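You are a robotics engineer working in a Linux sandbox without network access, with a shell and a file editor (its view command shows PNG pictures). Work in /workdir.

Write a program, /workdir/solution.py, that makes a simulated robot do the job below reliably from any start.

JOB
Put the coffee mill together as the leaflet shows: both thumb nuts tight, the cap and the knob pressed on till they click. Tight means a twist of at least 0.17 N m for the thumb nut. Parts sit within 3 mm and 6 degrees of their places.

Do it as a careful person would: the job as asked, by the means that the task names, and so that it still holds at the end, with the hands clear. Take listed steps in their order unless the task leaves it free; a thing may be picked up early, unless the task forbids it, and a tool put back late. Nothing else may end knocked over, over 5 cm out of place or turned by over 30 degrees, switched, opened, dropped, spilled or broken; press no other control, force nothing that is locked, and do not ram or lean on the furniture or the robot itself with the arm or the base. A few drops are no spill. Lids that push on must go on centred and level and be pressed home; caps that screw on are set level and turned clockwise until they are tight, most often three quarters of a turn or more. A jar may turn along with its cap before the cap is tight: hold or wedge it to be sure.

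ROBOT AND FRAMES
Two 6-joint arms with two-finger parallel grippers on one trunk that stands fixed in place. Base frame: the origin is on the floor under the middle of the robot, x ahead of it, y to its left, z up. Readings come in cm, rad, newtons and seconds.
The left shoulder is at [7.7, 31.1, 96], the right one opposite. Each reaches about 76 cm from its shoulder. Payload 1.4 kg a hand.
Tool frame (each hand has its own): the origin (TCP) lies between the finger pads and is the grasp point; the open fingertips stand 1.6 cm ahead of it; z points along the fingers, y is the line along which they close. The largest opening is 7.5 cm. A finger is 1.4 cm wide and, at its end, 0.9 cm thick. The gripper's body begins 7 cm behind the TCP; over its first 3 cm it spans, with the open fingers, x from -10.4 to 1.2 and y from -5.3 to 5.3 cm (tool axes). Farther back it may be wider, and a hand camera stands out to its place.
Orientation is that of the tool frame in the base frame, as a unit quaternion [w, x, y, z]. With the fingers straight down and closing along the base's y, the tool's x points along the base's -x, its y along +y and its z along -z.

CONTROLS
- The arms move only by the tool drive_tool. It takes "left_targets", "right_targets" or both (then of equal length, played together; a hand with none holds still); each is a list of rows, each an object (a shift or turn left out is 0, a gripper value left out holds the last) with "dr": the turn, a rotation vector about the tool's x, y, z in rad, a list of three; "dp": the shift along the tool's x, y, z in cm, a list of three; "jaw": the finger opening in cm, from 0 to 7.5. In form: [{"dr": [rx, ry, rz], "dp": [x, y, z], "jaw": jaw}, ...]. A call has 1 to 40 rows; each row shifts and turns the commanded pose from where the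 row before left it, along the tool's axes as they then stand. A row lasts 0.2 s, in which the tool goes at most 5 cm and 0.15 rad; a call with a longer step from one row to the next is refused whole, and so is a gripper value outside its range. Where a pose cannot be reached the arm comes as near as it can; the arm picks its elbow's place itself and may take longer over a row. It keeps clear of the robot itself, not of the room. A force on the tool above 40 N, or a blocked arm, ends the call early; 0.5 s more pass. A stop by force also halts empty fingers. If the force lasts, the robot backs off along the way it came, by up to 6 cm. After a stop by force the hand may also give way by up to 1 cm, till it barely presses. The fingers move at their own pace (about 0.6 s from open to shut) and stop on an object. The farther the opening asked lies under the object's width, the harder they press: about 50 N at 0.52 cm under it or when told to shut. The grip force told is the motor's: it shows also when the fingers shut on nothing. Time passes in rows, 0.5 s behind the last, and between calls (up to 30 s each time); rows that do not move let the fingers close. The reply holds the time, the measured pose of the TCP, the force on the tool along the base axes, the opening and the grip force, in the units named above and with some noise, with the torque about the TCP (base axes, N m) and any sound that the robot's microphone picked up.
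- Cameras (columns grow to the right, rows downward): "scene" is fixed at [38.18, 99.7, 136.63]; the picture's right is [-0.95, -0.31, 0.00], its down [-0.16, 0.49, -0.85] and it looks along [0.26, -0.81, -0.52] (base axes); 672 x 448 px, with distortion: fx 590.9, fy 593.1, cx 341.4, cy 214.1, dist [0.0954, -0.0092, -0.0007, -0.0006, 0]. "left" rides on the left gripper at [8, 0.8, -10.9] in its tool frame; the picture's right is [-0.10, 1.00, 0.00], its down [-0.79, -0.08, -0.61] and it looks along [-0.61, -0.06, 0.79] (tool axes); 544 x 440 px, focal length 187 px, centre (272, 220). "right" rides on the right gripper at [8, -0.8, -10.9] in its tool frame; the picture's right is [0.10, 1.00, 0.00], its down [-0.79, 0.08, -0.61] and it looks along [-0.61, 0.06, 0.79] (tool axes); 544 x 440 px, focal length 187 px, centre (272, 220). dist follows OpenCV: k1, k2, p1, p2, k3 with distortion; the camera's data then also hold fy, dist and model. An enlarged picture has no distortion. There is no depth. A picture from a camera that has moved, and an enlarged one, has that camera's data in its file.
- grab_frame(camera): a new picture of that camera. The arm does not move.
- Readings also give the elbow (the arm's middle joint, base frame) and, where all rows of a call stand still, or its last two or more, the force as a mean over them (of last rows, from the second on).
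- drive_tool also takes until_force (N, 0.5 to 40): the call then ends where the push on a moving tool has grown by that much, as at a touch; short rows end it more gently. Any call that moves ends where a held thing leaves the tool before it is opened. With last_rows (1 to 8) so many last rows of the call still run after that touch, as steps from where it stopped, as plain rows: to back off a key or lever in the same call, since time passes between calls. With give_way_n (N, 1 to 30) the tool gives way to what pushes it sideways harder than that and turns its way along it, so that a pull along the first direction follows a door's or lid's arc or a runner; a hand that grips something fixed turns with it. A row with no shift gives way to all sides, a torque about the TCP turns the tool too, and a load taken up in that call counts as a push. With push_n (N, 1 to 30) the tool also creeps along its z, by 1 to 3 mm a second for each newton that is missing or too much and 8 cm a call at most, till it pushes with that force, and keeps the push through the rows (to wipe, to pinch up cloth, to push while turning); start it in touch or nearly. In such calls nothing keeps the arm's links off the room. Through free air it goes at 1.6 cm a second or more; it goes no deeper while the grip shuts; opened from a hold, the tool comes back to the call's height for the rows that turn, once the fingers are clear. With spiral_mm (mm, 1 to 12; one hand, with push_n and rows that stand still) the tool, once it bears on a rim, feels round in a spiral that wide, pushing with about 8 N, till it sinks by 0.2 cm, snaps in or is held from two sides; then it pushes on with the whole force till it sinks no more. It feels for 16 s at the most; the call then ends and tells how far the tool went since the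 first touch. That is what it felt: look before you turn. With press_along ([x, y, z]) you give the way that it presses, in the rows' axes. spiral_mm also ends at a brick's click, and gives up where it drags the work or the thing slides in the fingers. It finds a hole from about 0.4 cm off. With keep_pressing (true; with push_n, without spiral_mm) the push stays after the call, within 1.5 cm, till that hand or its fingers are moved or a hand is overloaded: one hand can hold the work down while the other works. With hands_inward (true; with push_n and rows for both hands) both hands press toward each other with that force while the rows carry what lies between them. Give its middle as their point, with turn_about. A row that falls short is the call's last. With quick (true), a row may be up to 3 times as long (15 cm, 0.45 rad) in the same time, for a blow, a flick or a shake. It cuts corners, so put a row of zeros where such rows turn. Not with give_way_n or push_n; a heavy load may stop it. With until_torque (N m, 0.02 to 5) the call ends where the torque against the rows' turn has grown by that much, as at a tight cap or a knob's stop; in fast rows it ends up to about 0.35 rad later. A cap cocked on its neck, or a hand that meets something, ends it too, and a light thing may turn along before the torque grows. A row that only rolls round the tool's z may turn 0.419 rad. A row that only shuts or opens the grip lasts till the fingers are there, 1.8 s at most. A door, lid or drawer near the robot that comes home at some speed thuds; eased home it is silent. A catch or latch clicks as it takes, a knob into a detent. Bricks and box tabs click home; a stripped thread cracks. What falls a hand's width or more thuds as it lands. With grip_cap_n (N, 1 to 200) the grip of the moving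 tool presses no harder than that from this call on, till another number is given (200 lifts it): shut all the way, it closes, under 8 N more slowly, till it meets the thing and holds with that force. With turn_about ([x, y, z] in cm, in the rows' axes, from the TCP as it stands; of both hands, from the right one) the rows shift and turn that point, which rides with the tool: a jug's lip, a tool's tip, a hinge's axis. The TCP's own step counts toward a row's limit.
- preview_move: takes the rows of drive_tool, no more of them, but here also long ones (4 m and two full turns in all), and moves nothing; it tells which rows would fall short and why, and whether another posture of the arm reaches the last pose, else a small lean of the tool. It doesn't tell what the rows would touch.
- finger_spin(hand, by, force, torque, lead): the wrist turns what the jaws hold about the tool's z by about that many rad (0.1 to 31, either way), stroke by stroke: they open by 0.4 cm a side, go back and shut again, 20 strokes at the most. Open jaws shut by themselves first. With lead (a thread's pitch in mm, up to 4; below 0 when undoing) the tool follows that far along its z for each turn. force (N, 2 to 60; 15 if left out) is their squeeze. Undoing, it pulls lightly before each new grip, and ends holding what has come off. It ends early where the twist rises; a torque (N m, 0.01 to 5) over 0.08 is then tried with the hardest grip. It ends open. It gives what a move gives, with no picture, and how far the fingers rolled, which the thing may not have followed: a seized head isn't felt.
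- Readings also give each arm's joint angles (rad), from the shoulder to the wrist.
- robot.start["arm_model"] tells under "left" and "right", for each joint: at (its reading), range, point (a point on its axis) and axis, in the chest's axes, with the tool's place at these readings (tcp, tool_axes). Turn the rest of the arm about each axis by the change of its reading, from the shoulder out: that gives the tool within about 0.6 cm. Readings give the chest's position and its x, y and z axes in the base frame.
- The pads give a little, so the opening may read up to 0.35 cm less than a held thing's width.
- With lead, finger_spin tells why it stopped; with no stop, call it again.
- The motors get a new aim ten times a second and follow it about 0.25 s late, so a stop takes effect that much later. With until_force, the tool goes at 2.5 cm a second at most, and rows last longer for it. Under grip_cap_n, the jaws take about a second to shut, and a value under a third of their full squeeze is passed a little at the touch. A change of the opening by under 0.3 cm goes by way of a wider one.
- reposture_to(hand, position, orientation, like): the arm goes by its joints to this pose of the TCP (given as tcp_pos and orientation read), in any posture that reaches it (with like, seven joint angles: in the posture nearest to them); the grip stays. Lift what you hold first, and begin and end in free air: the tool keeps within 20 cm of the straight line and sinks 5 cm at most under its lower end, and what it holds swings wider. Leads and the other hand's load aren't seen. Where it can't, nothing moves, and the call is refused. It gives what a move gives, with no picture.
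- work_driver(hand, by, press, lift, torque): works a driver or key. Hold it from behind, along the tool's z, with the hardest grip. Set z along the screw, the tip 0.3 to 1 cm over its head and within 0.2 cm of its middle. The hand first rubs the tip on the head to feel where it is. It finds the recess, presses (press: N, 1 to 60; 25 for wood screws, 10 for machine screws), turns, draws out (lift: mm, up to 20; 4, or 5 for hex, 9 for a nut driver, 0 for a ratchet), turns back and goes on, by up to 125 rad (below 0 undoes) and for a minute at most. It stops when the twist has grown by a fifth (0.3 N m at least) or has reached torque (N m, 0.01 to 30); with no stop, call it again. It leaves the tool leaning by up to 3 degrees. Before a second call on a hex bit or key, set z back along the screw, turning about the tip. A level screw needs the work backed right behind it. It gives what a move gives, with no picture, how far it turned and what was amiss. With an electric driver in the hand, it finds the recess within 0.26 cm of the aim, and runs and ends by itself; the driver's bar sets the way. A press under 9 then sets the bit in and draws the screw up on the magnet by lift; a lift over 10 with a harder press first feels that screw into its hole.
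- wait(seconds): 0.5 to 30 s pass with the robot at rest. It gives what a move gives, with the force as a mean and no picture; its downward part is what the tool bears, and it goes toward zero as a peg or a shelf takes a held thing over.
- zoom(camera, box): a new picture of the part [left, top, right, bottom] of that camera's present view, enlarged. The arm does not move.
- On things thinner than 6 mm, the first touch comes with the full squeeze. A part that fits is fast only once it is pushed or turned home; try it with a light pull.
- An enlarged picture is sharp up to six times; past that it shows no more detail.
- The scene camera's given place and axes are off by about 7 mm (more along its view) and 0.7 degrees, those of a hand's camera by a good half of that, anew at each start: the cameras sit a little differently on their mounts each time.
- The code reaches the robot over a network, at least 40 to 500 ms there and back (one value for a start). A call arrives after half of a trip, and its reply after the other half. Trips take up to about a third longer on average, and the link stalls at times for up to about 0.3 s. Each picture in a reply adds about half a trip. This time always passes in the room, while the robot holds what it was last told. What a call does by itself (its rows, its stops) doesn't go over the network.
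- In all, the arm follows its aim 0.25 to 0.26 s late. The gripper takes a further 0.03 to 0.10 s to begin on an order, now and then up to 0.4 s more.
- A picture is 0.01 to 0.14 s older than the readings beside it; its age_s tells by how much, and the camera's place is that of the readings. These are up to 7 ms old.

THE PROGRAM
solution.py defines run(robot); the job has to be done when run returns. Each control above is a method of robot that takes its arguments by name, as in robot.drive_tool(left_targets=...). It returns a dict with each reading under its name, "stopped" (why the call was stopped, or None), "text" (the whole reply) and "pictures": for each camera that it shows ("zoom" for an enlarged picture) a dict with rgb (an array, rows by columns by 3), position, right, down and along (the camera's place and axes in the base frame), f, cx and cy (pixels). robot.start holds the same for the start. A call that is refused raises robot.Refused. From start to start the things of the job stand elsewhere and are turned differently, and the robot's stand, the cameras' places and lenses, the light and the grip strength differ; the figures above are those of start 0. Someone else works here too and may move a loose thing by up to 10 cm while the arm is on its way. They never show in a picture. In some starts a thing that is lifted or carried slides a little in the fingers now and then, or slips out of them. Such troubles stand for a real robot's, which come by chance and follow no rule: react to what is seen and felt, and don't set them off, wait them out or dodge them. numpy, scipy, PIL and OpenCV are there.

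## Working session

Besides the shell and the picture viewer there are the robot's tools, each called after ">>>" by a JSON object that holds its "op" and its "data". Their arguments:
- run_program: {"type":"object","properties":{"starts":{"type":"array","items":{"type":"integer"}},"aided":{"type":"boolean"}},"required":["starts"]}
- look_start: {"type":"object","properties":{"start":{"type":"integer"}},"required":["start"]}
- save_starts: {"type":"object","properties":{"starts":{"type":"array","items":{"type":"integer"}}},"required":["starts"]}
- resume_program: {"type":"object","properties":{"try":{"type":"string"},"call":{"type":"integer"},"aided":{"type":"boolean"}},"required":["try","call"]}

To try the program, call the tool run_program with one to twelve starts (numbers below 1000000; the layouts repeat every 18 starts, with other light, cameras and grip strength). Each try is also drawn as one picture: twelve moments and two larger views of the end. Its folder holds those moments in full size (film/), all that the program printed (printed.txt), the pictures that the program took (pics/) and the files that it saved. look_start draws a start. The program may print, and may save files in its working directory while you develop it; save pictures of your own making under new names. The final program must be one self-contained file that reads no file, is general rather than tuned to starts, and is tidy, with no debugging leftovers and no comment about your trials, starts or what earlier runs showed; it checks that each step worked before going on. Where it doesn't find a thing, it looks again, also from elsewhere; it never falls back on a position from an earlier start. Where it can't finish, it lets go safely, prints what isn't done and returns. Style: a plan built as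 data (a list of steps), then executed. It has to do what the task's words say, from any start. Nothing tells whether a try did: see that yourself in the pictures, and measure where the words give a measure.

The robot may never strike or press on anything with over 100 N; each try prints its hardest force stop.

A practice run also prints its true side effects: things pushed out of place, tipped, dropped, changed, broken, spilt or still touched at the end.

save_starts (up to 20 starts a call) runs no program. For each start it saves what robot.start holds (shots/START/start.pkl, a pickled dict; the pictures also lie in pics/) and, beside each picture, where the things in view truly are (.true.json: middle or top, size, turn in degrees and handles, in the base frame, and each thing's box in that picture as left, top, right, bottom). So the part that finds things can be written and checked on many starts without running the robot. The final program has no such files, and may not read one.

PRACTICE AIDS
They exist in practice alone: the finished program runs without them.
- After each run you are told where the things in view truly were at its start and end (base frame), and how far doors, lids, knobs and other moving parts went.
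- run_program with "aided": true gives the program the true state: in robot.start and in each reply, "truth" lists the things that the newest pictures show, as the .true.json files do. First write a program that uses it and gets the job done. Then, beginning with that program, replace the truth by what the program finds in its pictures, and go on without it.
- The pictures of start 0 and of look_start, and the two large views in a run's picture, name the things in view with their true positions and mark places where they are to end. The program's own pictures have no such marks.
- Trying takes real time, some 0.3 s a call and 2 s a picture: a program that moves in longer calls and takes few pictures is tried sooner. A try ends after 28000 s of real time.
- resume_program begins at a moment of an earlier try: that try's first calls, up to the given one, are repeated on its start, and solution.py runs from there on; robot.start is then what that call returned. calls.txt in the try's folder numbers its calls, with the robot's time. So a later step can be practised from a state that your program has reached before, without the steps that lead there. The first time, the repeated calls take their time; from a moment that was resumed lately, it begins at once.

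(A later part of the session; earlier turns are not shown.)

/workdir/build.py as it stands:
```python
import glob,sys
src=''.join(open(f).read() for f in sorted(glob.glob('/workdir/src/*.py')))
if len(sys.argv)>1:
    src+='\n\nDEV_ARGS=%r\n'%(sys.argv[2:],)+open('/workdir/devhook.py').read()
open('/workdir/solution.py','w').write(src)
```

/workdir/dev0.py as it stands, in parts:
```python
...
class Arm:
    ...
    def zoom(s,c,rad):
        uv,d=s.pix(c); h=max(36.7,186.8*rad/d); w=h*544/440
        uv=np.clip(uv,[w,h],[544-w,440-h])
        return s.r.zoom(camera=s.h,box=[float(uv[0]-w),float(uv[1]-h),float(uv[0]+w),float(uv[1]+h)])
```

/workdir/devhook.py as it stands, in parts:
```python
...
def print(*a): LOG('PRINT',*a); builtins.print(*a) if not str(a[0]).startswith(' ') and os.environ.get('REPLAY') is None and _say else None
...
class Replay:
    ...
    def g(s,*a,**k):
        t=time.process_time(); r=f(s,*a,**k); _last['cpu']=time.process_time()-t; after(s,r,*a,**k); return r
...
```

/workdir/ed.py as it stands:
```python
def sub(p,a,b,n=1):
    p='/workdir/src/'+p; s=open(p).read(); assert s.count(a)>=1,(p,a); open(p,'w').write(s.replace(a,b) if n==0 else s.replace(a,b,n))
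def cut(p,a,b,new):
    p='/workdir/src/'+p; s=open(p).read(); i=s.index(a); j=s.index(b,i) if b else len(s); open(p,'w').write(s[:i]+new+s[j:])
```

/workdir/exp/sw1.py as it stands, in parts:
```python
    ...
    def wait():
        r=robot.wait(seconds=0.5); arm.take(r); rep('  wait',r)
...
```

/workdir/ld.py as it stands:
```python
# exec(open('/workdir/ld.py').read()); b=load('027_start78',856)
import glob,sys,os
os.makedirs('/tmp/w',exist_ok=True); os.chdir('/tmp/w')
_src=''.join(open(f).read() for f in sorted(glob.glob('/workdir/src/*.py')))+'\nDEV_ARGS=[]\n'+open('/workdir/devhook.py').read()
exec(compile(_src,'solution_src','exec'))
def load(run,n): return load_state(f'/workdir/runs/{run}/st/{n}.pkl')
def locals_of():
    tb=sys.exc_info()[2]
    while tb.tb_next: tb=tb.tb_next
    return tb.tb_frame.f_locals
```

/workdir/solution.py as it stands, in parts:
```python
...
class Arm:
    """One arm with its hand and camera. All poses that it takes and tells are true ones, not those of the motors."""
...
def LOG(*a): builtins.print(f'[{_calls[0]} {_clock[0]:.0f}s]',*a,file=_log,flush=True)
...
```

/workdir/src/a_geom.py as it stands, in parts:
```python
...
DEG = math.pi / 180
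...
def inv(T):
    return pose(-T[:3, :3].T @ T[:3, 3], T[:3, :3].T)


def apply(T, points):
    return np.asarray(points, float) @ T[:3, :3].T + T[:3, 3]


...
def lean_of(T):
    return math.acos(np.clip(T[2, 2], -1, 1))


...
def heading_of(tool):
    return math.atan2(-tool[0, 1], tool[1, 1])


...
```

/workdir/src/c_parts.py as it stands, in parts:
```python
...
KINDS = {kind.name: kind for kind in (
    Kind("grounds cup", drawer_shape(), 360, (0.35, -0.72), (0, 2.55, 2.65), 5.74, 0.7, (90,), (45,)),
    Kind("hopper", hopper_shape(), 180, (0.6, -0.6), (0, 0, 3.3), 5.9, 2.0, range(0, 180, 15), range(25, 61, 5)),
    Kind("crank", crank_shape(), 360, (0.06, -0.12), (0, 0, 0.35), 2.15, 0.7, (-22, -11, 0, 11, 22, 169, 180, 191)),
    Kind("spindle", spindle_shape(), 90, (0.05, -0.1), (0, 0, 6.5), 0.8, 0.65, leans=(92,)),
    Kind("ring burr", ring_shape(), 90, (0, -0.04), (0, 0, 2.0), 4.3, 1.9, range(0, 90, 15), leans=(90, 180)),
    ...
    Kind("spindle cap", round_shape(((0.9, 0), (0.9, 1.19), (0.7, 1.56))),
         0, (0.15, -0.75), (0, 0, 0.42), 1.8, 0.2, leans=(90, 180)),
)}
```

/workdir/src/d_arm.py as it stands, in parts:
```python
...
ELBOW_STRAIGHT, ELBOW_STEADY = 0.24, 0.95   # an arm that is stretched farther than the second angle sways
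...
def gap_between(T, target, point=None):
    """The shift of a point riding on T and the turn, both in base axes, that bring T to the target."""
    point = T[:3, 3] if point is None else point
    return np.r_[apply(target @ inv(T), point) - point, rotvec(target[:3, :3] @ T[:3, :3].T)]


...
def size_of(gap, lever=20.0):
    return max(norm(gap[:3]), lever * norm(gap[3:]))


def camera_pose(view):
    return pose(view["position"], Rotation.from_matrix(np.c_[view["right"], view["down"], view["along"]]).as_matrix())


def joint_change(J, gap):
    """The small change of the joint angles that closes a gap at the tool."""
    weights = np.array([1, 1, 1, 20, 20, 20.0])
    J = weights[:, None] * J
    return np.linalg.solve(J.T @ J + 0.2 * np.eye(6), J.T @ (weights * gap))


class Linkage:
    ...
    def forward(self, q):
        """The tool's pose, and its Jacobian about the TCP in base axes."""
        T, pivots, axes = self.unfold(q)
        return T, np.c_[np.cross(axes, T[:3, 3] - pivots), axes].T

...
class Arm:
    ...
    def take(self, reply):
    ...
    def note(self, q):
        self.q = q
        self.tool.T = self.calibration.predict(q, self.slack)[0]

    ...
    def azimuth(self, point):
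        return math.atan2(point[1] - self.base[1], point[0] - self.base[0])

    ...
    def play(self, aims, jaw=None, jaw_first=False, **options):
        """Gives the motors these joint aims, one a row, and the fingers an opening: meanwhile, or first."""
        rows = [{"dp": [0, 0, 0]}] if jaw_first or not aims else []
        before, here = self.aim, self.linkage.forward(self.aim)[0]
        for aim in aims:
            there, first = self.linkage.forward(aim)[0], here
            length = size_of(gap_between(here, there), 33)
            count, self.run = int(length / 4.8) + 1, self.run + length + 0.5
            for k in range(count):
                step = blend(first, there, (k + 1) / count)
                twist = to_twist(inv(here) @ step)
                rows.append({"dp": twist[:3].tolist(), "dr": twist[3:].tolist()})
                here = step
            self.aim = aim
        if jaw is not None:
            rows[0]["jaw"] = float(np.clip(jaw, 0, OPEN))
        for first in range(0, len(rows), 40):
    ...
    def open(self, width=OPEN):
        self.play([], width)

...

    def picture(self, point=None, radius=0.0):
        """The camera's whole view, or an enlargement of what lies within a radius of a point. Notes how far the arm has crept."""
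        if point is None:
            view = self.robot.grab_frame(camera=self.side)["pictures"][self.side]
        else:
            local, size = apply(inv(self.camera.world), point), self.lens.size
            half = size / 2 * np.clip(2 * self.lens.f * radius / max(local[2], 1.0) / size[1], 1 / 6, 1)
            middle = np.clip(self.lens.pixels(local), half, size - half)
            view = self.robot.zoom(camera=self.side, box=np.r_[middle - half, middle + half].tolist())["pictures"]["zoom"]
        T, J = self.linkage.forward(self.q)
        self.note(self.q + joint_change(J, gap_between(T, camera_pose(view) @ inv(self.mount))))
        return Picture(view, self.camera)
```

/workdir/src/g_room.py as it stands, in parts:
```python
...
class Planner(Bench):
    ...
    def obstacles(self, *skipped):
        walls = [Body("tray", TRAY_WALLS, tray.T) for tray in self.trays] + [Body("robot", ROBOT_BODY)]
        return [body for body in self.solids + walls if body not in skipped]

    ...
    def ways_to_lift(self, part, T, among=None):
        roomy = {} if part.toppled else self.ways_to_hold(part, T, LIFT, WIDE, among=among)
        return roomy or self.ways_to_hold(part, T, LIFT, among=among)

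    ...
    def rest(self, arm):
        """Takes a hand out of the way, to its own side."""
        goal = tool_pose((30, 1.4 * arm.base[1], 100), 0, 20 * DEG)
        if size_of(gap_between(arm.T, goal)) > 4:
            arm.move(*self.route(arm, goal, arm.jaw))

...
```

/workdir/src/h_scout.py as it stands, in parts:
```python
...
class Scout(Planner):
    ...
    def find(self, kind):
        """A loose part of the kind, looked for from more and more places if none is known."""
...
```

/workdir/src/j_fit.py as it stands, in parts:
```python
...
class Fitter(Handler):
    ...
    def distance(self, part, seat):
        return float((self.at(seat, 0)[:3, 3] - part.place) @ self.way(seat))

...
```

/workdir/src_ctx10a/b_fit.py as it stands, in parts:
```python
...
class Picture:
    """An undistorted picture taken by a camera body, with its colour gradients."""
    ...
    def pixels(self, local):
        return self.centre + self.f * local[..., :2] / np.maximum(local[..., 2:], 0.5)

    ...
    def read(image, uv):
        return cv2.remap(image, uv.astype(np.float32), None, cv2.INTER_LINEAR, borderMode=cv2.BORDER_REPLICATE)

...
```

```bash
cd /workdir && export OMP_NUM_THREADS=1 && cat > /tmp/e.py <<'EOF'
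exec(open('/workdir/ed.py').read())
cut('d_arm.py','    def picture(self, point=None, radius=0.0):',None,'''    def shoot(self, point, radius):
        if point is None:
            return self.robot.grab_frame(camera=self.side)["pictures"][self.side]
        local, size = apply(inv(self.camera.world), point), self.lens.size
        half = size / 2 * np.clip(2 * self.lens.f * radius / max(local[2], 1.0) / size[1], 1 / 6, 1)
        middle = np.clip(self.lens.pixels(local), half, size - half)
        return self.robot.zoom(camera=self.side, box=np.r_[middle - half, middle + half].tolist())["pictures"]["zoom"]

    def picture(self, point=None, radius=0.0):
        """The camera's whole view, or an enlargement of what lies within a radius of a point, once the arm is at rest."""
        for _ in range(5):
            view = self.shoot(point, radius)
            T, J = self.linkage.forward(self.q)
            creep = gap_between(T, camera_pose(view) @ inv(self.mount))
            self.note(self.q + joint_change(J, creep))
            if size_of(creep) < 0.14:
                break
            self.take(self.robot.wait(seconds=0.5))
        return Picture(view, self.camera)
''')
sub('d_arm.py','''            count, self.run = int(length / 4.8) + 1, self.run + length + 0.5
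''','''            stretch = abs(aim[2] - self.aim[2]) * (aim[2] < ELBOW_STEADY)
            count, self.run = int(max(length / 4.8, stretch / 0.07)) + 1, self.run + length + 0.5
''')
sub('c_parts.py','''(0, 0, 0.42), 1.8, 0.2, leans=(90, 180))''','''(0, 0, 0.42), 1.8, 0.2, leans=(90, 118, 180))''')
EOF
python /tmp/e.py; cat devmore.py; cat dry.py | head -60
```

```text
import types,io
def G(g): return np.r_[g[:3],g[3:]/DEG]
def _mod():
    m=types.ModuleType(__name__); m.__dict__.update(globals()); sys.modules[__name__]=m
_named={**{'k'+k:v for k,v in KINDS.items()},**{'s'+k:v.shape for k,v in KINDS.items()},**{k:v for k,v in globals().items() if isinstance(v,Shape)}}
class _P(pickle.Pickler):
    def persistent_id(s,o):
        if isinstance(o,Proxy): return 'robot'
        if isinstance(o,(Shape,Kind,Seat)): return next((k for k,v in _named.items() if v is o),None)
def save_state(bench,name):
    if __name__!='__main__': _mod()
    os.makedirs('st',exist_ok=True)
    for a in bench.arms:
        for k in ('rgb','smooth','gx','gy','maps'): a.lens.__dict__.pop(k,None)
    with open(f'st/{_calls[0]}.pkl','wb') as f: _P(f).dump(bench)
    LOG('STATE',name,_calls[0])
def load_state(path,robot=None):
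    class U(pickle.Unpickler):
        def persistent_load(s,k): return robot if k=='robot' else _named[k]
        def find_class(s,m,n): return globals()[n] if n in globals() and m in('<run_path>','__main__','solution') else super().find_class(m,n)
    b=U(open(path,'rb')).load()
    return b
def before(cls,name,f0):
    if not hasattr(cls,name): return
    f=getattr(cls,name)
    def g(s,*a,**k): f0(s,*a,**k); return f(s,*a,**k)
    setattr(cls,name,g)
_best=best_of
def best_of(*a,**k):
    r=_best(*a,**k); _last['fit']=r[1] or _last.get('fit'); return r
Part.width=property(lambda s:s.__dict__.get("width",s.kind.width),lambda s,v:s.__dict__.__setitem__("width",v)); Part.toppled=False; Part.clicked=False; Part.seen_from=np.array([20,0,100.]); Arm.run=math.inf
def _sw(s,r,end,*a,**k): LOG('  swing %.0f'%(end/DEG),'twist %.2f'%s.arm.twist(s.nut.place),'jaw',s.arm.jaw,'off',rot(-UP*end)@gap_between(s.tool(end),s.arm.T,s.nut.place+UP)[:3])
hook(NutTurner,'swing',_sw)
hook(NutTurner,'__init__',lambda s,r,*a:LOG('stroke',s.arm.side,s.high/DEG,s.low/DEG))
hook(NutTurner,'gauge',lambda s,r:LOG('gauge',round(s.left,3),round(_last['fit'].match(s.nut),2)))
hook(NutTurner,'pull_tight',lambda s,r:LOG('  firm',r,np.array(s.twists)))
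hook(Fitter,'on_course',lambda s,r,arm,seat:LOG('  course',r,G(gap_between(s.at(seat,seat.loose,arm.held.world),arm.held.world))))
hook(Fitter,'find_crank',lambda s,r,*a:LOG('  crank',round(_last['fit'].match(s.mounted('crank')),2),round(wrap(yaw_of(s.mounted('crank').world)-yaw_of(s.mill.T))/DEG,1),'cpu %.1f'%_last['cpu']))
_rs=Arm.resync
def _r(s):
    n=_calls[0]; q=s.q; need=s.run>90; _rs(s)
    if need: LOG('   resync',s.side,'REFUSED' if s.run else 'moved',(s.q-q)/DEG)
Arm.resync=_r
hook(Bench,'orient',lambda s,r,arm:LOG('  orient cpu %.1f'%_last['cpu'],'mill',s.mill.place,round(yaw_of(s.mill.T)/DEG,1)) if _last['cpu']>3 else None)
PLAN=build_plan(); build_plan=lambda:list(PLAN)
_named.update({'seat%d'%k:st[1] for k,st in enumerate(PLAN)})
def _pre(action):
    def f(s,seat):
        if sys._getframe(2).f_code.co_name not in ('execute','experiment'): return
        s.dev_step=[k for k,st in enumerate(PLAN) if st[0]==action and st[1] is seat][0]; save_state(s,seat.part); LOG('=== STEP',action,seat.part)
    return f
if 'quick' in DEV_ARGS:
    def _t(s,seat): s.part_in(seat).attach(s.mill)
    Assembler.tighten=_t
if 'soft' in DEV_ARGS:
    _tight=Assembler.tighten
    def _t(s,seat):
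        try: _tight(s,seat)
        except Exception as e:
            LOG(traceback.format_exc()); print('soft: tighten failed: '+str(e)[:80]); s.recover(seat,e)
    Assembler.tighten=_t
for _a in {a for a,_ in PLAN}: before(Assembler,_a,_pre(_a))
before(Handler,'grip',lambda s,part,g:LOG('pick',part.name,g.arm.side,'score %.2f'%g.score,'tilt %.0f'%(180-lean_of(g.hold)/DEG),'heads',np.array([heading_of(g.source@g.hold),heading_of(g.goal@g.hold)])/DEG))
hook(Planner,'route',lambda s,r,arm,*a:LOG(' route',arm.side,[T[:3,3].round().tolist() for T in r],'cpu %.1f'%_last['cpu']))
def inhand(arm):
    p=arm.held; T=inv(pose(arm.T[:3,3],heading_of(arm.T)))@p.world; c=apply(inv(pose(arm.T[:3,3],heading_of(arm.T))),apply(arm.T,FINGER_CORNER))
    return np.r_[apply(T,p.kind.grip)-c,T[:2,2]/DEG,yaw_of(T)/DEG]
def _ins(s,r,arm,*a,**k): LOG('  inspect',r,'inhand',inhand(arm)); overlay(_last['fit'].outlines,'inspect')
hook(Handler,'inspect',_ins)
def inmill(s,T): T=inv(s.mill.T)@T; return np.r_[T[:3,3],T[:2,2]/DEG,yaw_of(T)/DEG]
def _si(s,r,arm,step,*a,**k):
    f=_last['fit']; LOG('  sight',{b.name:[round(float(t.mean()),2) for t in v] for b,v in f.support.items()},'inhand',inhand(arm),'part',inmill(s,arm.held.world),'guide',inmill(s,s.guide(step).world)); overlay(f.outlines,'sight')
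hook(Assembler,'sight',_si)
_feed=Fitter.feed
def _fd(arm,*a):
    r=_feed(arm,*a); LOG('  feed %.2f'%r,arm.force); return r
Fitter.feed=staticmethod(_fd)
def _ch(s,r,arm,part,*a,**k): LOG('CHECK',part.name,r,round(s.distance(part,a[0]),2),round(_last['fit'].match(part),2),inmill(s,part.world)); overlay(_last['fit'].outlines,'check')
hook(Assembler,'locate',_ch)
_state=[a for a in DEV_ARGS if a.endswith('.pkl')]
if _state:
    def run(robot):
        bench=load_state(_state[0],robot); _calls[0]=int(os.path.basename(_state[0])[:-4])
        execute(bench,PLAN[bench.dev_step:])
_exp=[a for a in DEV_ARGS if a.endswith('.py')]
if _exp:
    exec(open(_exp[0]).read())
if _exp and _state:
    def run(robot):
        bench=load_state(_state[0],robot); _calls[0]=int(os.path.basename(_state[0])[:-4])
        experiment(bench,robot)
# dry run of the whole plan with a perfect robot: tests planning only.  python dry.py LAYOUT [seed for moved parts]
exec(open('/workdir/ideal.py').read())
def LOG(*a): pass
def G(g): return g
stats={'rows':0,'rests':0,'blind':0,'mingap':99}
def follow(s,poses,jaw=None,free=True,push=(0,0,0),**o):
    for T in poses:
        q=s.joints_for(T,s.q)
        if q is None: raise Trouble(f'the {s.side} arm does not reach that far')
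        s.q=s.aim=q; stats['rows']+=1
    stats['mingap']=min(stats['mingap'],s.gap_to_other(s.q))
    s.tool.T=s.calibration.predict(s.q)[0]
    if jaw is not None: setjaw(s,jaw or 2.2)
    if s.held and s.held.seat: s.held.clicked=True
    return {'text':'click'}
def setjaw(s,j): s.jaw=j; s.fingers.shape=hand_shape(j)
Arm.follow=follow; Arm.relax=lambda s:None; Arm.open=lambda s,w=OPEN:setjaw(s,w)
Arm.settle=lambda s,T,*a,**k:0*bool(follow(s,[T])); Arm.resync=lambda s:None; Fitter.on_course=lambda *a:True
Arm.dip=lambda s,T,*a,**k:follow(s,[T])
Arm.picture=lambda *a,**k:None; Bench.focus_on_mill=lambda *a:None; Arm.learn=lambda *a:None; Arm.twist=lambda *a:.3
class Fit:
    def __init__(s,*a,**k): pass
_g=Handler.grip
def grip(s,part,g):
    Arm.shut=lambda a,f:(setjaw(a,part.kind.width),part.kind.width)[1]
    notes.append(f'{part.name[-6:]}:{g.arm.side[0]}{180-lean_of(g.hold)/DEG:.0f}({g.score:.1f})'); _g(s,part,g)
Handler.grip=grip
Scout.look_over=lambda *a:None; Fitter.find_crank=lambda *a:None; Bench.orient=lambda *a:None; Bench.examine=lambda *a:1; Handler.inspect=lambda *a:1; Fitter.sight=lambda *a:None
NutTurner.gauge=lambda s:setattr(s.nut,'T',s.bench.at(s.seat,0))
_ni=NutTurner.__init__
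def ni(s,*a): _ni(s,*a); notes.append('[%s%.0f]'%(s.arm.side[0],(s.high-s.low)/DEG))
NutTurner.__init__=ni
def locate(s,arm,part,seat,far):
    if s.action!='fit': part.T=s.at(seat,0)
    return True
Fitter.locate=locate
def feed(arm,home,*a): follow(arm,[home]); return 0
Fitter.feed=staticmethod(feed)
_w=Planner.watch
def watch(s,arm,*work):
    _w(s,arm,*work); d=norm((arm.camera.place-s.mill.place)[:2])
    if arm.T[2,3]>99.9 and arm.T[0,3]<31: notes.append('BLIND')
    elif d>36: notes.append('w%.0f'%d)
Planner.watch=watch
i=int(sys.argv[1]); b=ideal(i); notes=[]; t=time.process_time()
for arm in b.arms: follow(arm,[tool_pose((40,arm.base[1],100),0,.5)])
rng=np.random.default_rng(int(os.environ['MOVE'])) if 'MOVE' in os.environ else None
first,last=map(int,os.environ.get('STEPS','0,99').split(','))
assemble(b,first)
def displace(name):
    p=next(p for p in b.parts if p.name==name and not p.seat)
    for _ in range(200):
        a=rng.uniform(0,6.28); T=pose(b.on_floor(p.place+rng.uniform(3,10)*np.array([np.cos(a),np.sin(a),0]))[0],yaw_of(p.T)+rng.normal(0,.1))
        if b.room(p.kind.skin,[shifted(T,.1*UP)],b.obstacles(p))[:-1].min()>0.05 and b.room(p.kind.skin,[T],[o for o in b.solids if o is not p])[:-1].min()>1: p.T=T; return
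try:
    for b.action,seat in PLAN[first:last]:
        if rng and b.action in('fit','press_on') and seat.part!='spindle' and rng.random()<.5: displace(seat.part); notes.append('*')
        getattr(b,b.action)(seat)
    b.stand_down(); res='ok'
except Trouble as e:
```

```bash
cd /workdir && export OMP_NUM_THREADS=1 && cat > /tmp/b.py <<'EOF'
exec(open('/workdir/ld.py').read())
import json
b=load('029_start1',148); arm=b.right
builtins.print(arm.T[:3,3],arm.q/DEG,arm.aim/DEG,heading_of(arm.T)/DEG, arm.mount[:3,3],arm.camera.T[:3,3])
for n in ('212_right','215_right'):
    v=json.load(open(f'/workdir/runs/029_start1/pics/{n}.json'))
    builtins.print(G(gap_between(arm.linkage.forward(arm.q)[0],camera_pose(v)@inv(arm.mount))))
builtins.print(arm.linkage.forward(arm.q)[0][:3,3], arm.calibration.state.reshape(5,6)*np.array([[1,1,1,57,57,57],[57]*6,[57]*6,[1,1,1,57,57,57],[1,1,1,57,57,57]]))
EOF
python /tmp/b.py; grep -c . runs/029_start1/calls.txt; ls runs/029_start1/pics | tail -3;  ls runs/029_start1/pics | grep -c png
```

```text
[ 51.86 -24.44  83.18] [ 12.9   69.21  31.59  78.47  94.86 -33.07] [ 13.27  70.29  31.75  82.99  95.27 -32.5 ] 39.763946294349395 [  7.97  -0.73 -10.88] [  8.23  -0.6  -11.23]
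[ -0.48  -2.16   0.49   4.66  -0.32 -18.78]
[ -0.81  -2.32  -0.34   4.19   0.99 -18.62]
[ 54.12 -22.9   82.85] [[ 0.86 -0.77  0.02  0.12 -0.53 -3.41]
 [ 0.   -0.25  0.66  3.87  0.24  2.88]
 [-0.08 -0.01  0.01 -0.02 -0.03 -0.01]
 [-0.07 -0.13 -0.07 -0.09  0.1   0.07]
 [ 0.    0.02 -0.04 -0.02 -0.   -0.  ]]
198
223_right.png
224_zoom.json
224_zoom.png
96
```

```bash
cd /workdir && cat >> devmore.py <<'EOF'
_shoot=Arm.shoot
def _sh(s,*a):
    v=_shoot(s,*a); c=size_of(gap_between(s.linkage.forward(s.q)[0],camera_pose(v)@inv(s.mount)))
    if c>0.07: LOG('   creep',s.side,round(c,2),'elbow',round(s.q[2]/DEG))
    return v
Arm.shoot=_sh
EOF
python build.py dev /workdir/exp/top1.py && python -c "import ast;ast.parse(open('solution.py').read())"
```

```text
(no output)
```

>>> {"op": "run_program", "data": {"starts": [1,6,14]}}

```text
start 1: the program ran to its end; ended at 382 s after 161 calls; force stops 0; side effects: none; picture: runs/030_start1/film.png
truly, at the start (base frame, cm): coffee mill middle [54.9, 15.1, 79.6], turned -83.0 degrees; grounds cup middle [46.3, 46.3, 76.6], turned -88.0 degrees; mill spindle middle [65.2, 33.5, 81.4], turned -88.0 degrees; cone burr middle [55.7, 33.2, 76.3], turned -88.0 degrees; coil spring middle [57.3, 42.2, 75.7], turned -88.0 degrees; ring burr middle [45.7, 32.7, 76.0], turned -88.0 degrees; bean hopper middle [64.0, -13.4, 77.2], turned -84.0 degrees; hopper cover middle [53.5, -9.4, 75.5], turned -84.0 degrees; setting ring middle [45.2, -26.6, 75.1], turned -84.0 degrees; mill crank middle [44.2, -16.9, 76.8], turned -84.0 degrees; thumb nut middle [63.6, 49.0, 75.3], turned -88.0 degrees; thumb nut middle [63.8, 42.5, 75.3], turned -88.0 degrees; spindle cap middle [54.3, -16.9, 75.3], turned -84.0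 degrees; crank knob middle [55.0, -23.9, 76.3], turned -84.0 degrees; duster middle [47.4, 62.4, 74.7]; burr tray middle [53.9, 40.1, 75.1], turned -88.0 degrees
truly, at the end (base frame, cm): coffee mill middle [54.9, 15.1, 79.6], turned -83.0 degrees; grounds cup middle [46.3, 46.3, 76.6], turned -88.0 degrees; mill spindle middle [65.2, 33.5, 81.4], turned -88.0 degrees; cone burr middle [39.5, -7.4, 76.3], turned -127.0 degrees; coil spring middle [57.3, 42.2, 75.7], turned -88.0 degrees; ring burr middle [45.7, 32.7, 76.0], turned -88.0 degrees; bean hopper middle [64.0, -13.4, 77.2], turned -84.0 degrees; hopper cover middle [53.6, -9.3, 75.5], turned -84.0 degrees; setting ring middle [45.2, -26.6, 75.1], turned -84.0 degrees; mill crank middle [44.2, -16.9, 76.8], turned -84.0 degrees; thumb nut middle [63.6, 49.0, 75.3], turned -88.0 degrees; thumb nut middle [63.8, 42.5, 75.3], turned -88.0 degrees; spindle cap middle [54.3, -16.9, 75.3], turned -84.0 degrees; crank knob middle [49.6, -24.7, 76.3], turned -131.0 degrees; burr tray middle [53.9, 40.1, 75.1], turned -88.0 degrees; crank tray middle [54.2, -16.4, 74.9], turned -84.0 degrees
chosen ['cone burr', 'crank knob']
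cone burr [51.8 37.8 75.8] 97
cone burr [38.4 -7.7 74.5] 0
crank knob [ 44.8 -17.5  75.8] 80
crank knob [ 47.4 -25.4  74.4] 0

start 6: the program ran to its end; ended at 227 s after 98 calls; force stops 0; side effects: none; picture: runs/030_start6/film.png
truly, at the start (base frame, cm): coffee mill middle [54.9, 4.8, 79.6], turned -117.0 degrees; grounds cup middle [46.3, 41.3, 76.6], turned -91.0 degrees; mill spindle middle [64.4, 27.6, 81.4], turned -91.0 degrees; cone burr middle [54.9, 27.7, 76.3], turned -91.0 degrees; coil spring middle [57.0, 36.7, 75.7], turned -91.0 degrees; ring burr middle [44.9, 27.8, 76.0], turned -91.0 degrees; bean hopper middle [64.4, -20.1, 77.2], turned -85.0 degrees; hopper cover middle [54.0, -16.0, 75.5], turned -85.0 degrees; setting ring middle [45.5, -33.1, 75.1], turned -85.0 degrees; mill crank middle [44.7, -23.4, 76.8], turned -85.0 degrees; thumb nut middle [63.6, 43.1, 75.3], turned -91.0 degrees; thumb nut middle [63.5, 36.6, 75.3], turned -91.0 degrees; spindle cap middle [54.7, -23.5, 75.3], turned -85.0 degrees; crank knob middle [55.3, -30.5, 76.3], turned -85.0 degrees; duster middle [47.4, 57.4, 74.7]; burr tray middle [53.5, 34.7, 75.1], turned -91.0 degrees
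truly, at the end (base frame, cm): coffee mill middle [54.9, 4.8, 79.6], turned -117.0 degrees; grounds cup middle [46.3, 41.3, 76.6], turned -91.0 degrees; mill spindle middle [64.4, 27.6, 81.4], turned -91.0 degrees; cone burr middle [49.1, 33.1, 76.3], turned -91.0 degrees; coil spring middle [57.0, 36.7, 75.7], turned -91.0 degrees; ring burr middle [44.9, 27.8, 76.0], turned -91.0 degrees; bean hopper middle [64.4, -20.1, 77.2], turned -85.0 degrees; hopper cover middle [54.2, -16.1, 75.5], turned -87.0 degrees; setting ring middle [45.5, -33.1, 75.1], turned -85.0 degrees; mill crank middle [44.7, -23.4, 76.8], turned -85.0 degrees; thumb nut middle [63.6, 43.1, 75.3], turned -91.0 degrees; thumb nut middle [63.5, 36.6, 75.3], turned -91.0 degrees; spindle cap middle [51.4, -11.9, 75.4], turned 117.0 degrees; crank knob middle [55.3, -30.5, 76.3], turned -85.0 degrees; crank tray middle [54.7, -23.0, 74.9], turned -85.0 degrees; burr tray middle [53.5, 34.7, 75.1], turned -91.0 degrees
chosen ['spindle cap', 'cone burr']
spindle cap [ 54.1 -10.5  75.4] 90
no hand can stand the spindle cap up
cone burr [48.8 34.1 75.8] 97
cone burr [49.  34.3 74.4] 0

start 14: the program ran to its end; ended at 172 s after 69 calls; force stops 0; side effects: none; picture: runs/030_start14/film.png
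truly, at the start (base frame, cm): coffee mill middle [52.6, 8.5, 79.6], turned -91.0 degrees; grounds cup middle [47.4, 41.7, 76.6], turned -94.0 degrees; mill spindle middle [64.8, 27.0, 81.4], turned -94.0 degrees; cone burr middle [55.4, 27.6, 76.3], turned -94.0 degrees; coil spring middle [58.0, 36.4, 75.7], turned -94.0 degrees; ring burr middle [45.4, 28.3, 76.0], turned -94.0 degrees; bean hopper middle [66.7, -22.3, 77.2], turned -106.0 degrees; hopper cover middle [58.5, -14.7, 75.5], turned -106.0 degrees; setting ring middle [44.3, -27.4, 75.1], turned -106.0 degrees; mill crank middle [47.1, -18.1, 76.8], turned -106.0 degrees; thumb nut middle [64.9, 42.5, 75.3], turned -94.0 degrees; thumb nut middle [64.4, 36.0, 75.3], turned -94.0 degrees; spindle cap middle [56.4, -21.9, 75.3], turned -106.0 degrees; crank knob middle [54.4, -28.6, 76.3], turned -106.0 degrees; duster middle [47.4, 57.4, 74.7]; burr tray middle [54.3, 34.7, 75.1], turned -94.0 degrees
truly, at the end (base frame, cm): coffee mill middle [52.6, 8.5, 79.6], turned -91.0 degrees; grounds cup middle [47.4, 41.7, 76.6], turned -94.0 degrees; mill spindle middle [64.8, 27.0, 81.4], turned -94.0 degrees; cone burr middle [48.5, 34.1, 76.3], turned -103.0 degrees; coil spring middle [58.0, 36.4, 75.7], turned -94.0 degrees; ring burr middle [45.4, 28.3, 76.0], turned -94.0 degrees; bean hopper middle [66.7, -22.3, 77.2], turned -106.0 degrees; hopper cover middle [58.5, -14.7, 75.5], turned -106.0 degrees; setting ring middle [44.3, -27.4, 75.1], turned -106.0 degrees; mill crank middle [47.0, -18.1, 76.8], turned -106.0 degrees; thumb nut middle [64.9, 42.5, 75.3], turned -94.0 degrees; thumb nut middle [64.4, 36.0, 75.3], turned -94.0 degrees; spindle cap middle [49.5, -17.3, 75.4], turned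 -158.0 degrees; crank knob middle [54.4, -28.6, 76.3], turned -106.0 degrees; crank tray middle [56.5, -21.4, 74.9], turned -106.0 degrees; burr tray middle [54.3, 34.7, 75.1], turned -94.0 degrees
chosen ['cone burr', 'spindle cap']
cone burr [49.6 34.5 74.5] 0
spindle cap [ 49.9 -18.2  75.4] 90
no hand can stand the spindle cap up
```

```bash
cd /workdir && export OMP_NUM_THREADS=1 && grep -h creep runs/030_*/log.txt | cut -c1-60 | head -20; grep -h "STATE" runs/030_start6/log.txt runs/030_start14/log.txt; cat > /tmp/b.py <<'EOF'
exec(open('/workdir/ld.py').read())
import re
for run in ('030_start6','030_start14'):
    n=[int(l.split()[-1]) for l in open(f'/workdir/runs/{run}/log.txt') if 'STATE spindle cap' in l][0]
    b=load(run,n); part=b.find(KINDS['spindle cap'])
    builtins.print(run,part.place,'axis',part.T[:3,2], 'az',[a.azimuth(part.place)/DEG for a in b.arms])
    builtins.print([(p.name,round(float(p.shape.distance(apply(inv(p.world),[apply(part.T,part.shape.middle)]))[0]),1)) for p in b.obstacles(part) if p.shape.distance(apply(inv(p.world),[part.place]))[0]<6])
    ways=b.ways_to_lift(part,part.T)
    builtins.print([(k[0].side,k[1],round(g.score,1),round(180-lean_of(g.source@g.hold)/DEG)) for k,g in ways.items()])
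EOF
python /tmp/b.py
```

```text
[12 21s]    creep left 0.07 elbow 107
[14 26s]    creep right 0.1 elbow 101
[24 26s]    creep right 0.28 elbow 101
[34 92s]    creep left 0.11 elbow 96
[37 105s]    creep right 0.07 elbow 98
[39 105s]    creep right 0.11 elbow 98
[44 124s]    creep right 0.11 elbow 98
[95 218s]    creep left 0.12 elbow 100
[99 237s]    creep right 0.09 elbow 98
[108 266s]    creep right 0.08 elbow 107
[113 280s]    creep right 0.07 elbow 131
[114 280s]    creep right 0.15 elbow 132
[116 282s]    creep right 0.08 elbow 131
[121 289s]    creep right 0.09 elbow 123
[129 311s]    creep right 0.09 elbow 107
[142 354s]    creep right 0.17 elbow 139
[144 355s]    creep right 0.1 elbow 139
[156 369s]    creep left 0.09 elbow 95
[159 380s]    creep right 0.08 elbow 98
[8 14s]    creep right 0.08 elbow 103
[56 124s] STATE spindle cap 56
[72 164s] STATE cone burr 72
[69 162s] STATE spindle cap 69
030_start6 [ 54.1  -10.45  75.4 ] axis [-0.86 -0.51 -0.  ] az [-40.068506248048294, 22.10484408450851]
[('hopper cover', 1.9), ('tray', 0.9)]
[]
030_start14 [ 49.92 -18.2   75.41] axis [-0.37  0.93 -0.  ] az [-47.659019576094366, 15.042678340783416]
[('crank', 1.7), ('crank stand', 1.7), ('tray', 0.9)]
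[]
```

```bash
cd /workdir && python build.py dev && rm -rf src_ctx12a && cp -r src src_ctx12a && df -h /workdir | tail -1
```

```text
/dev/vda        252G  7.3G   74G   9% /
```

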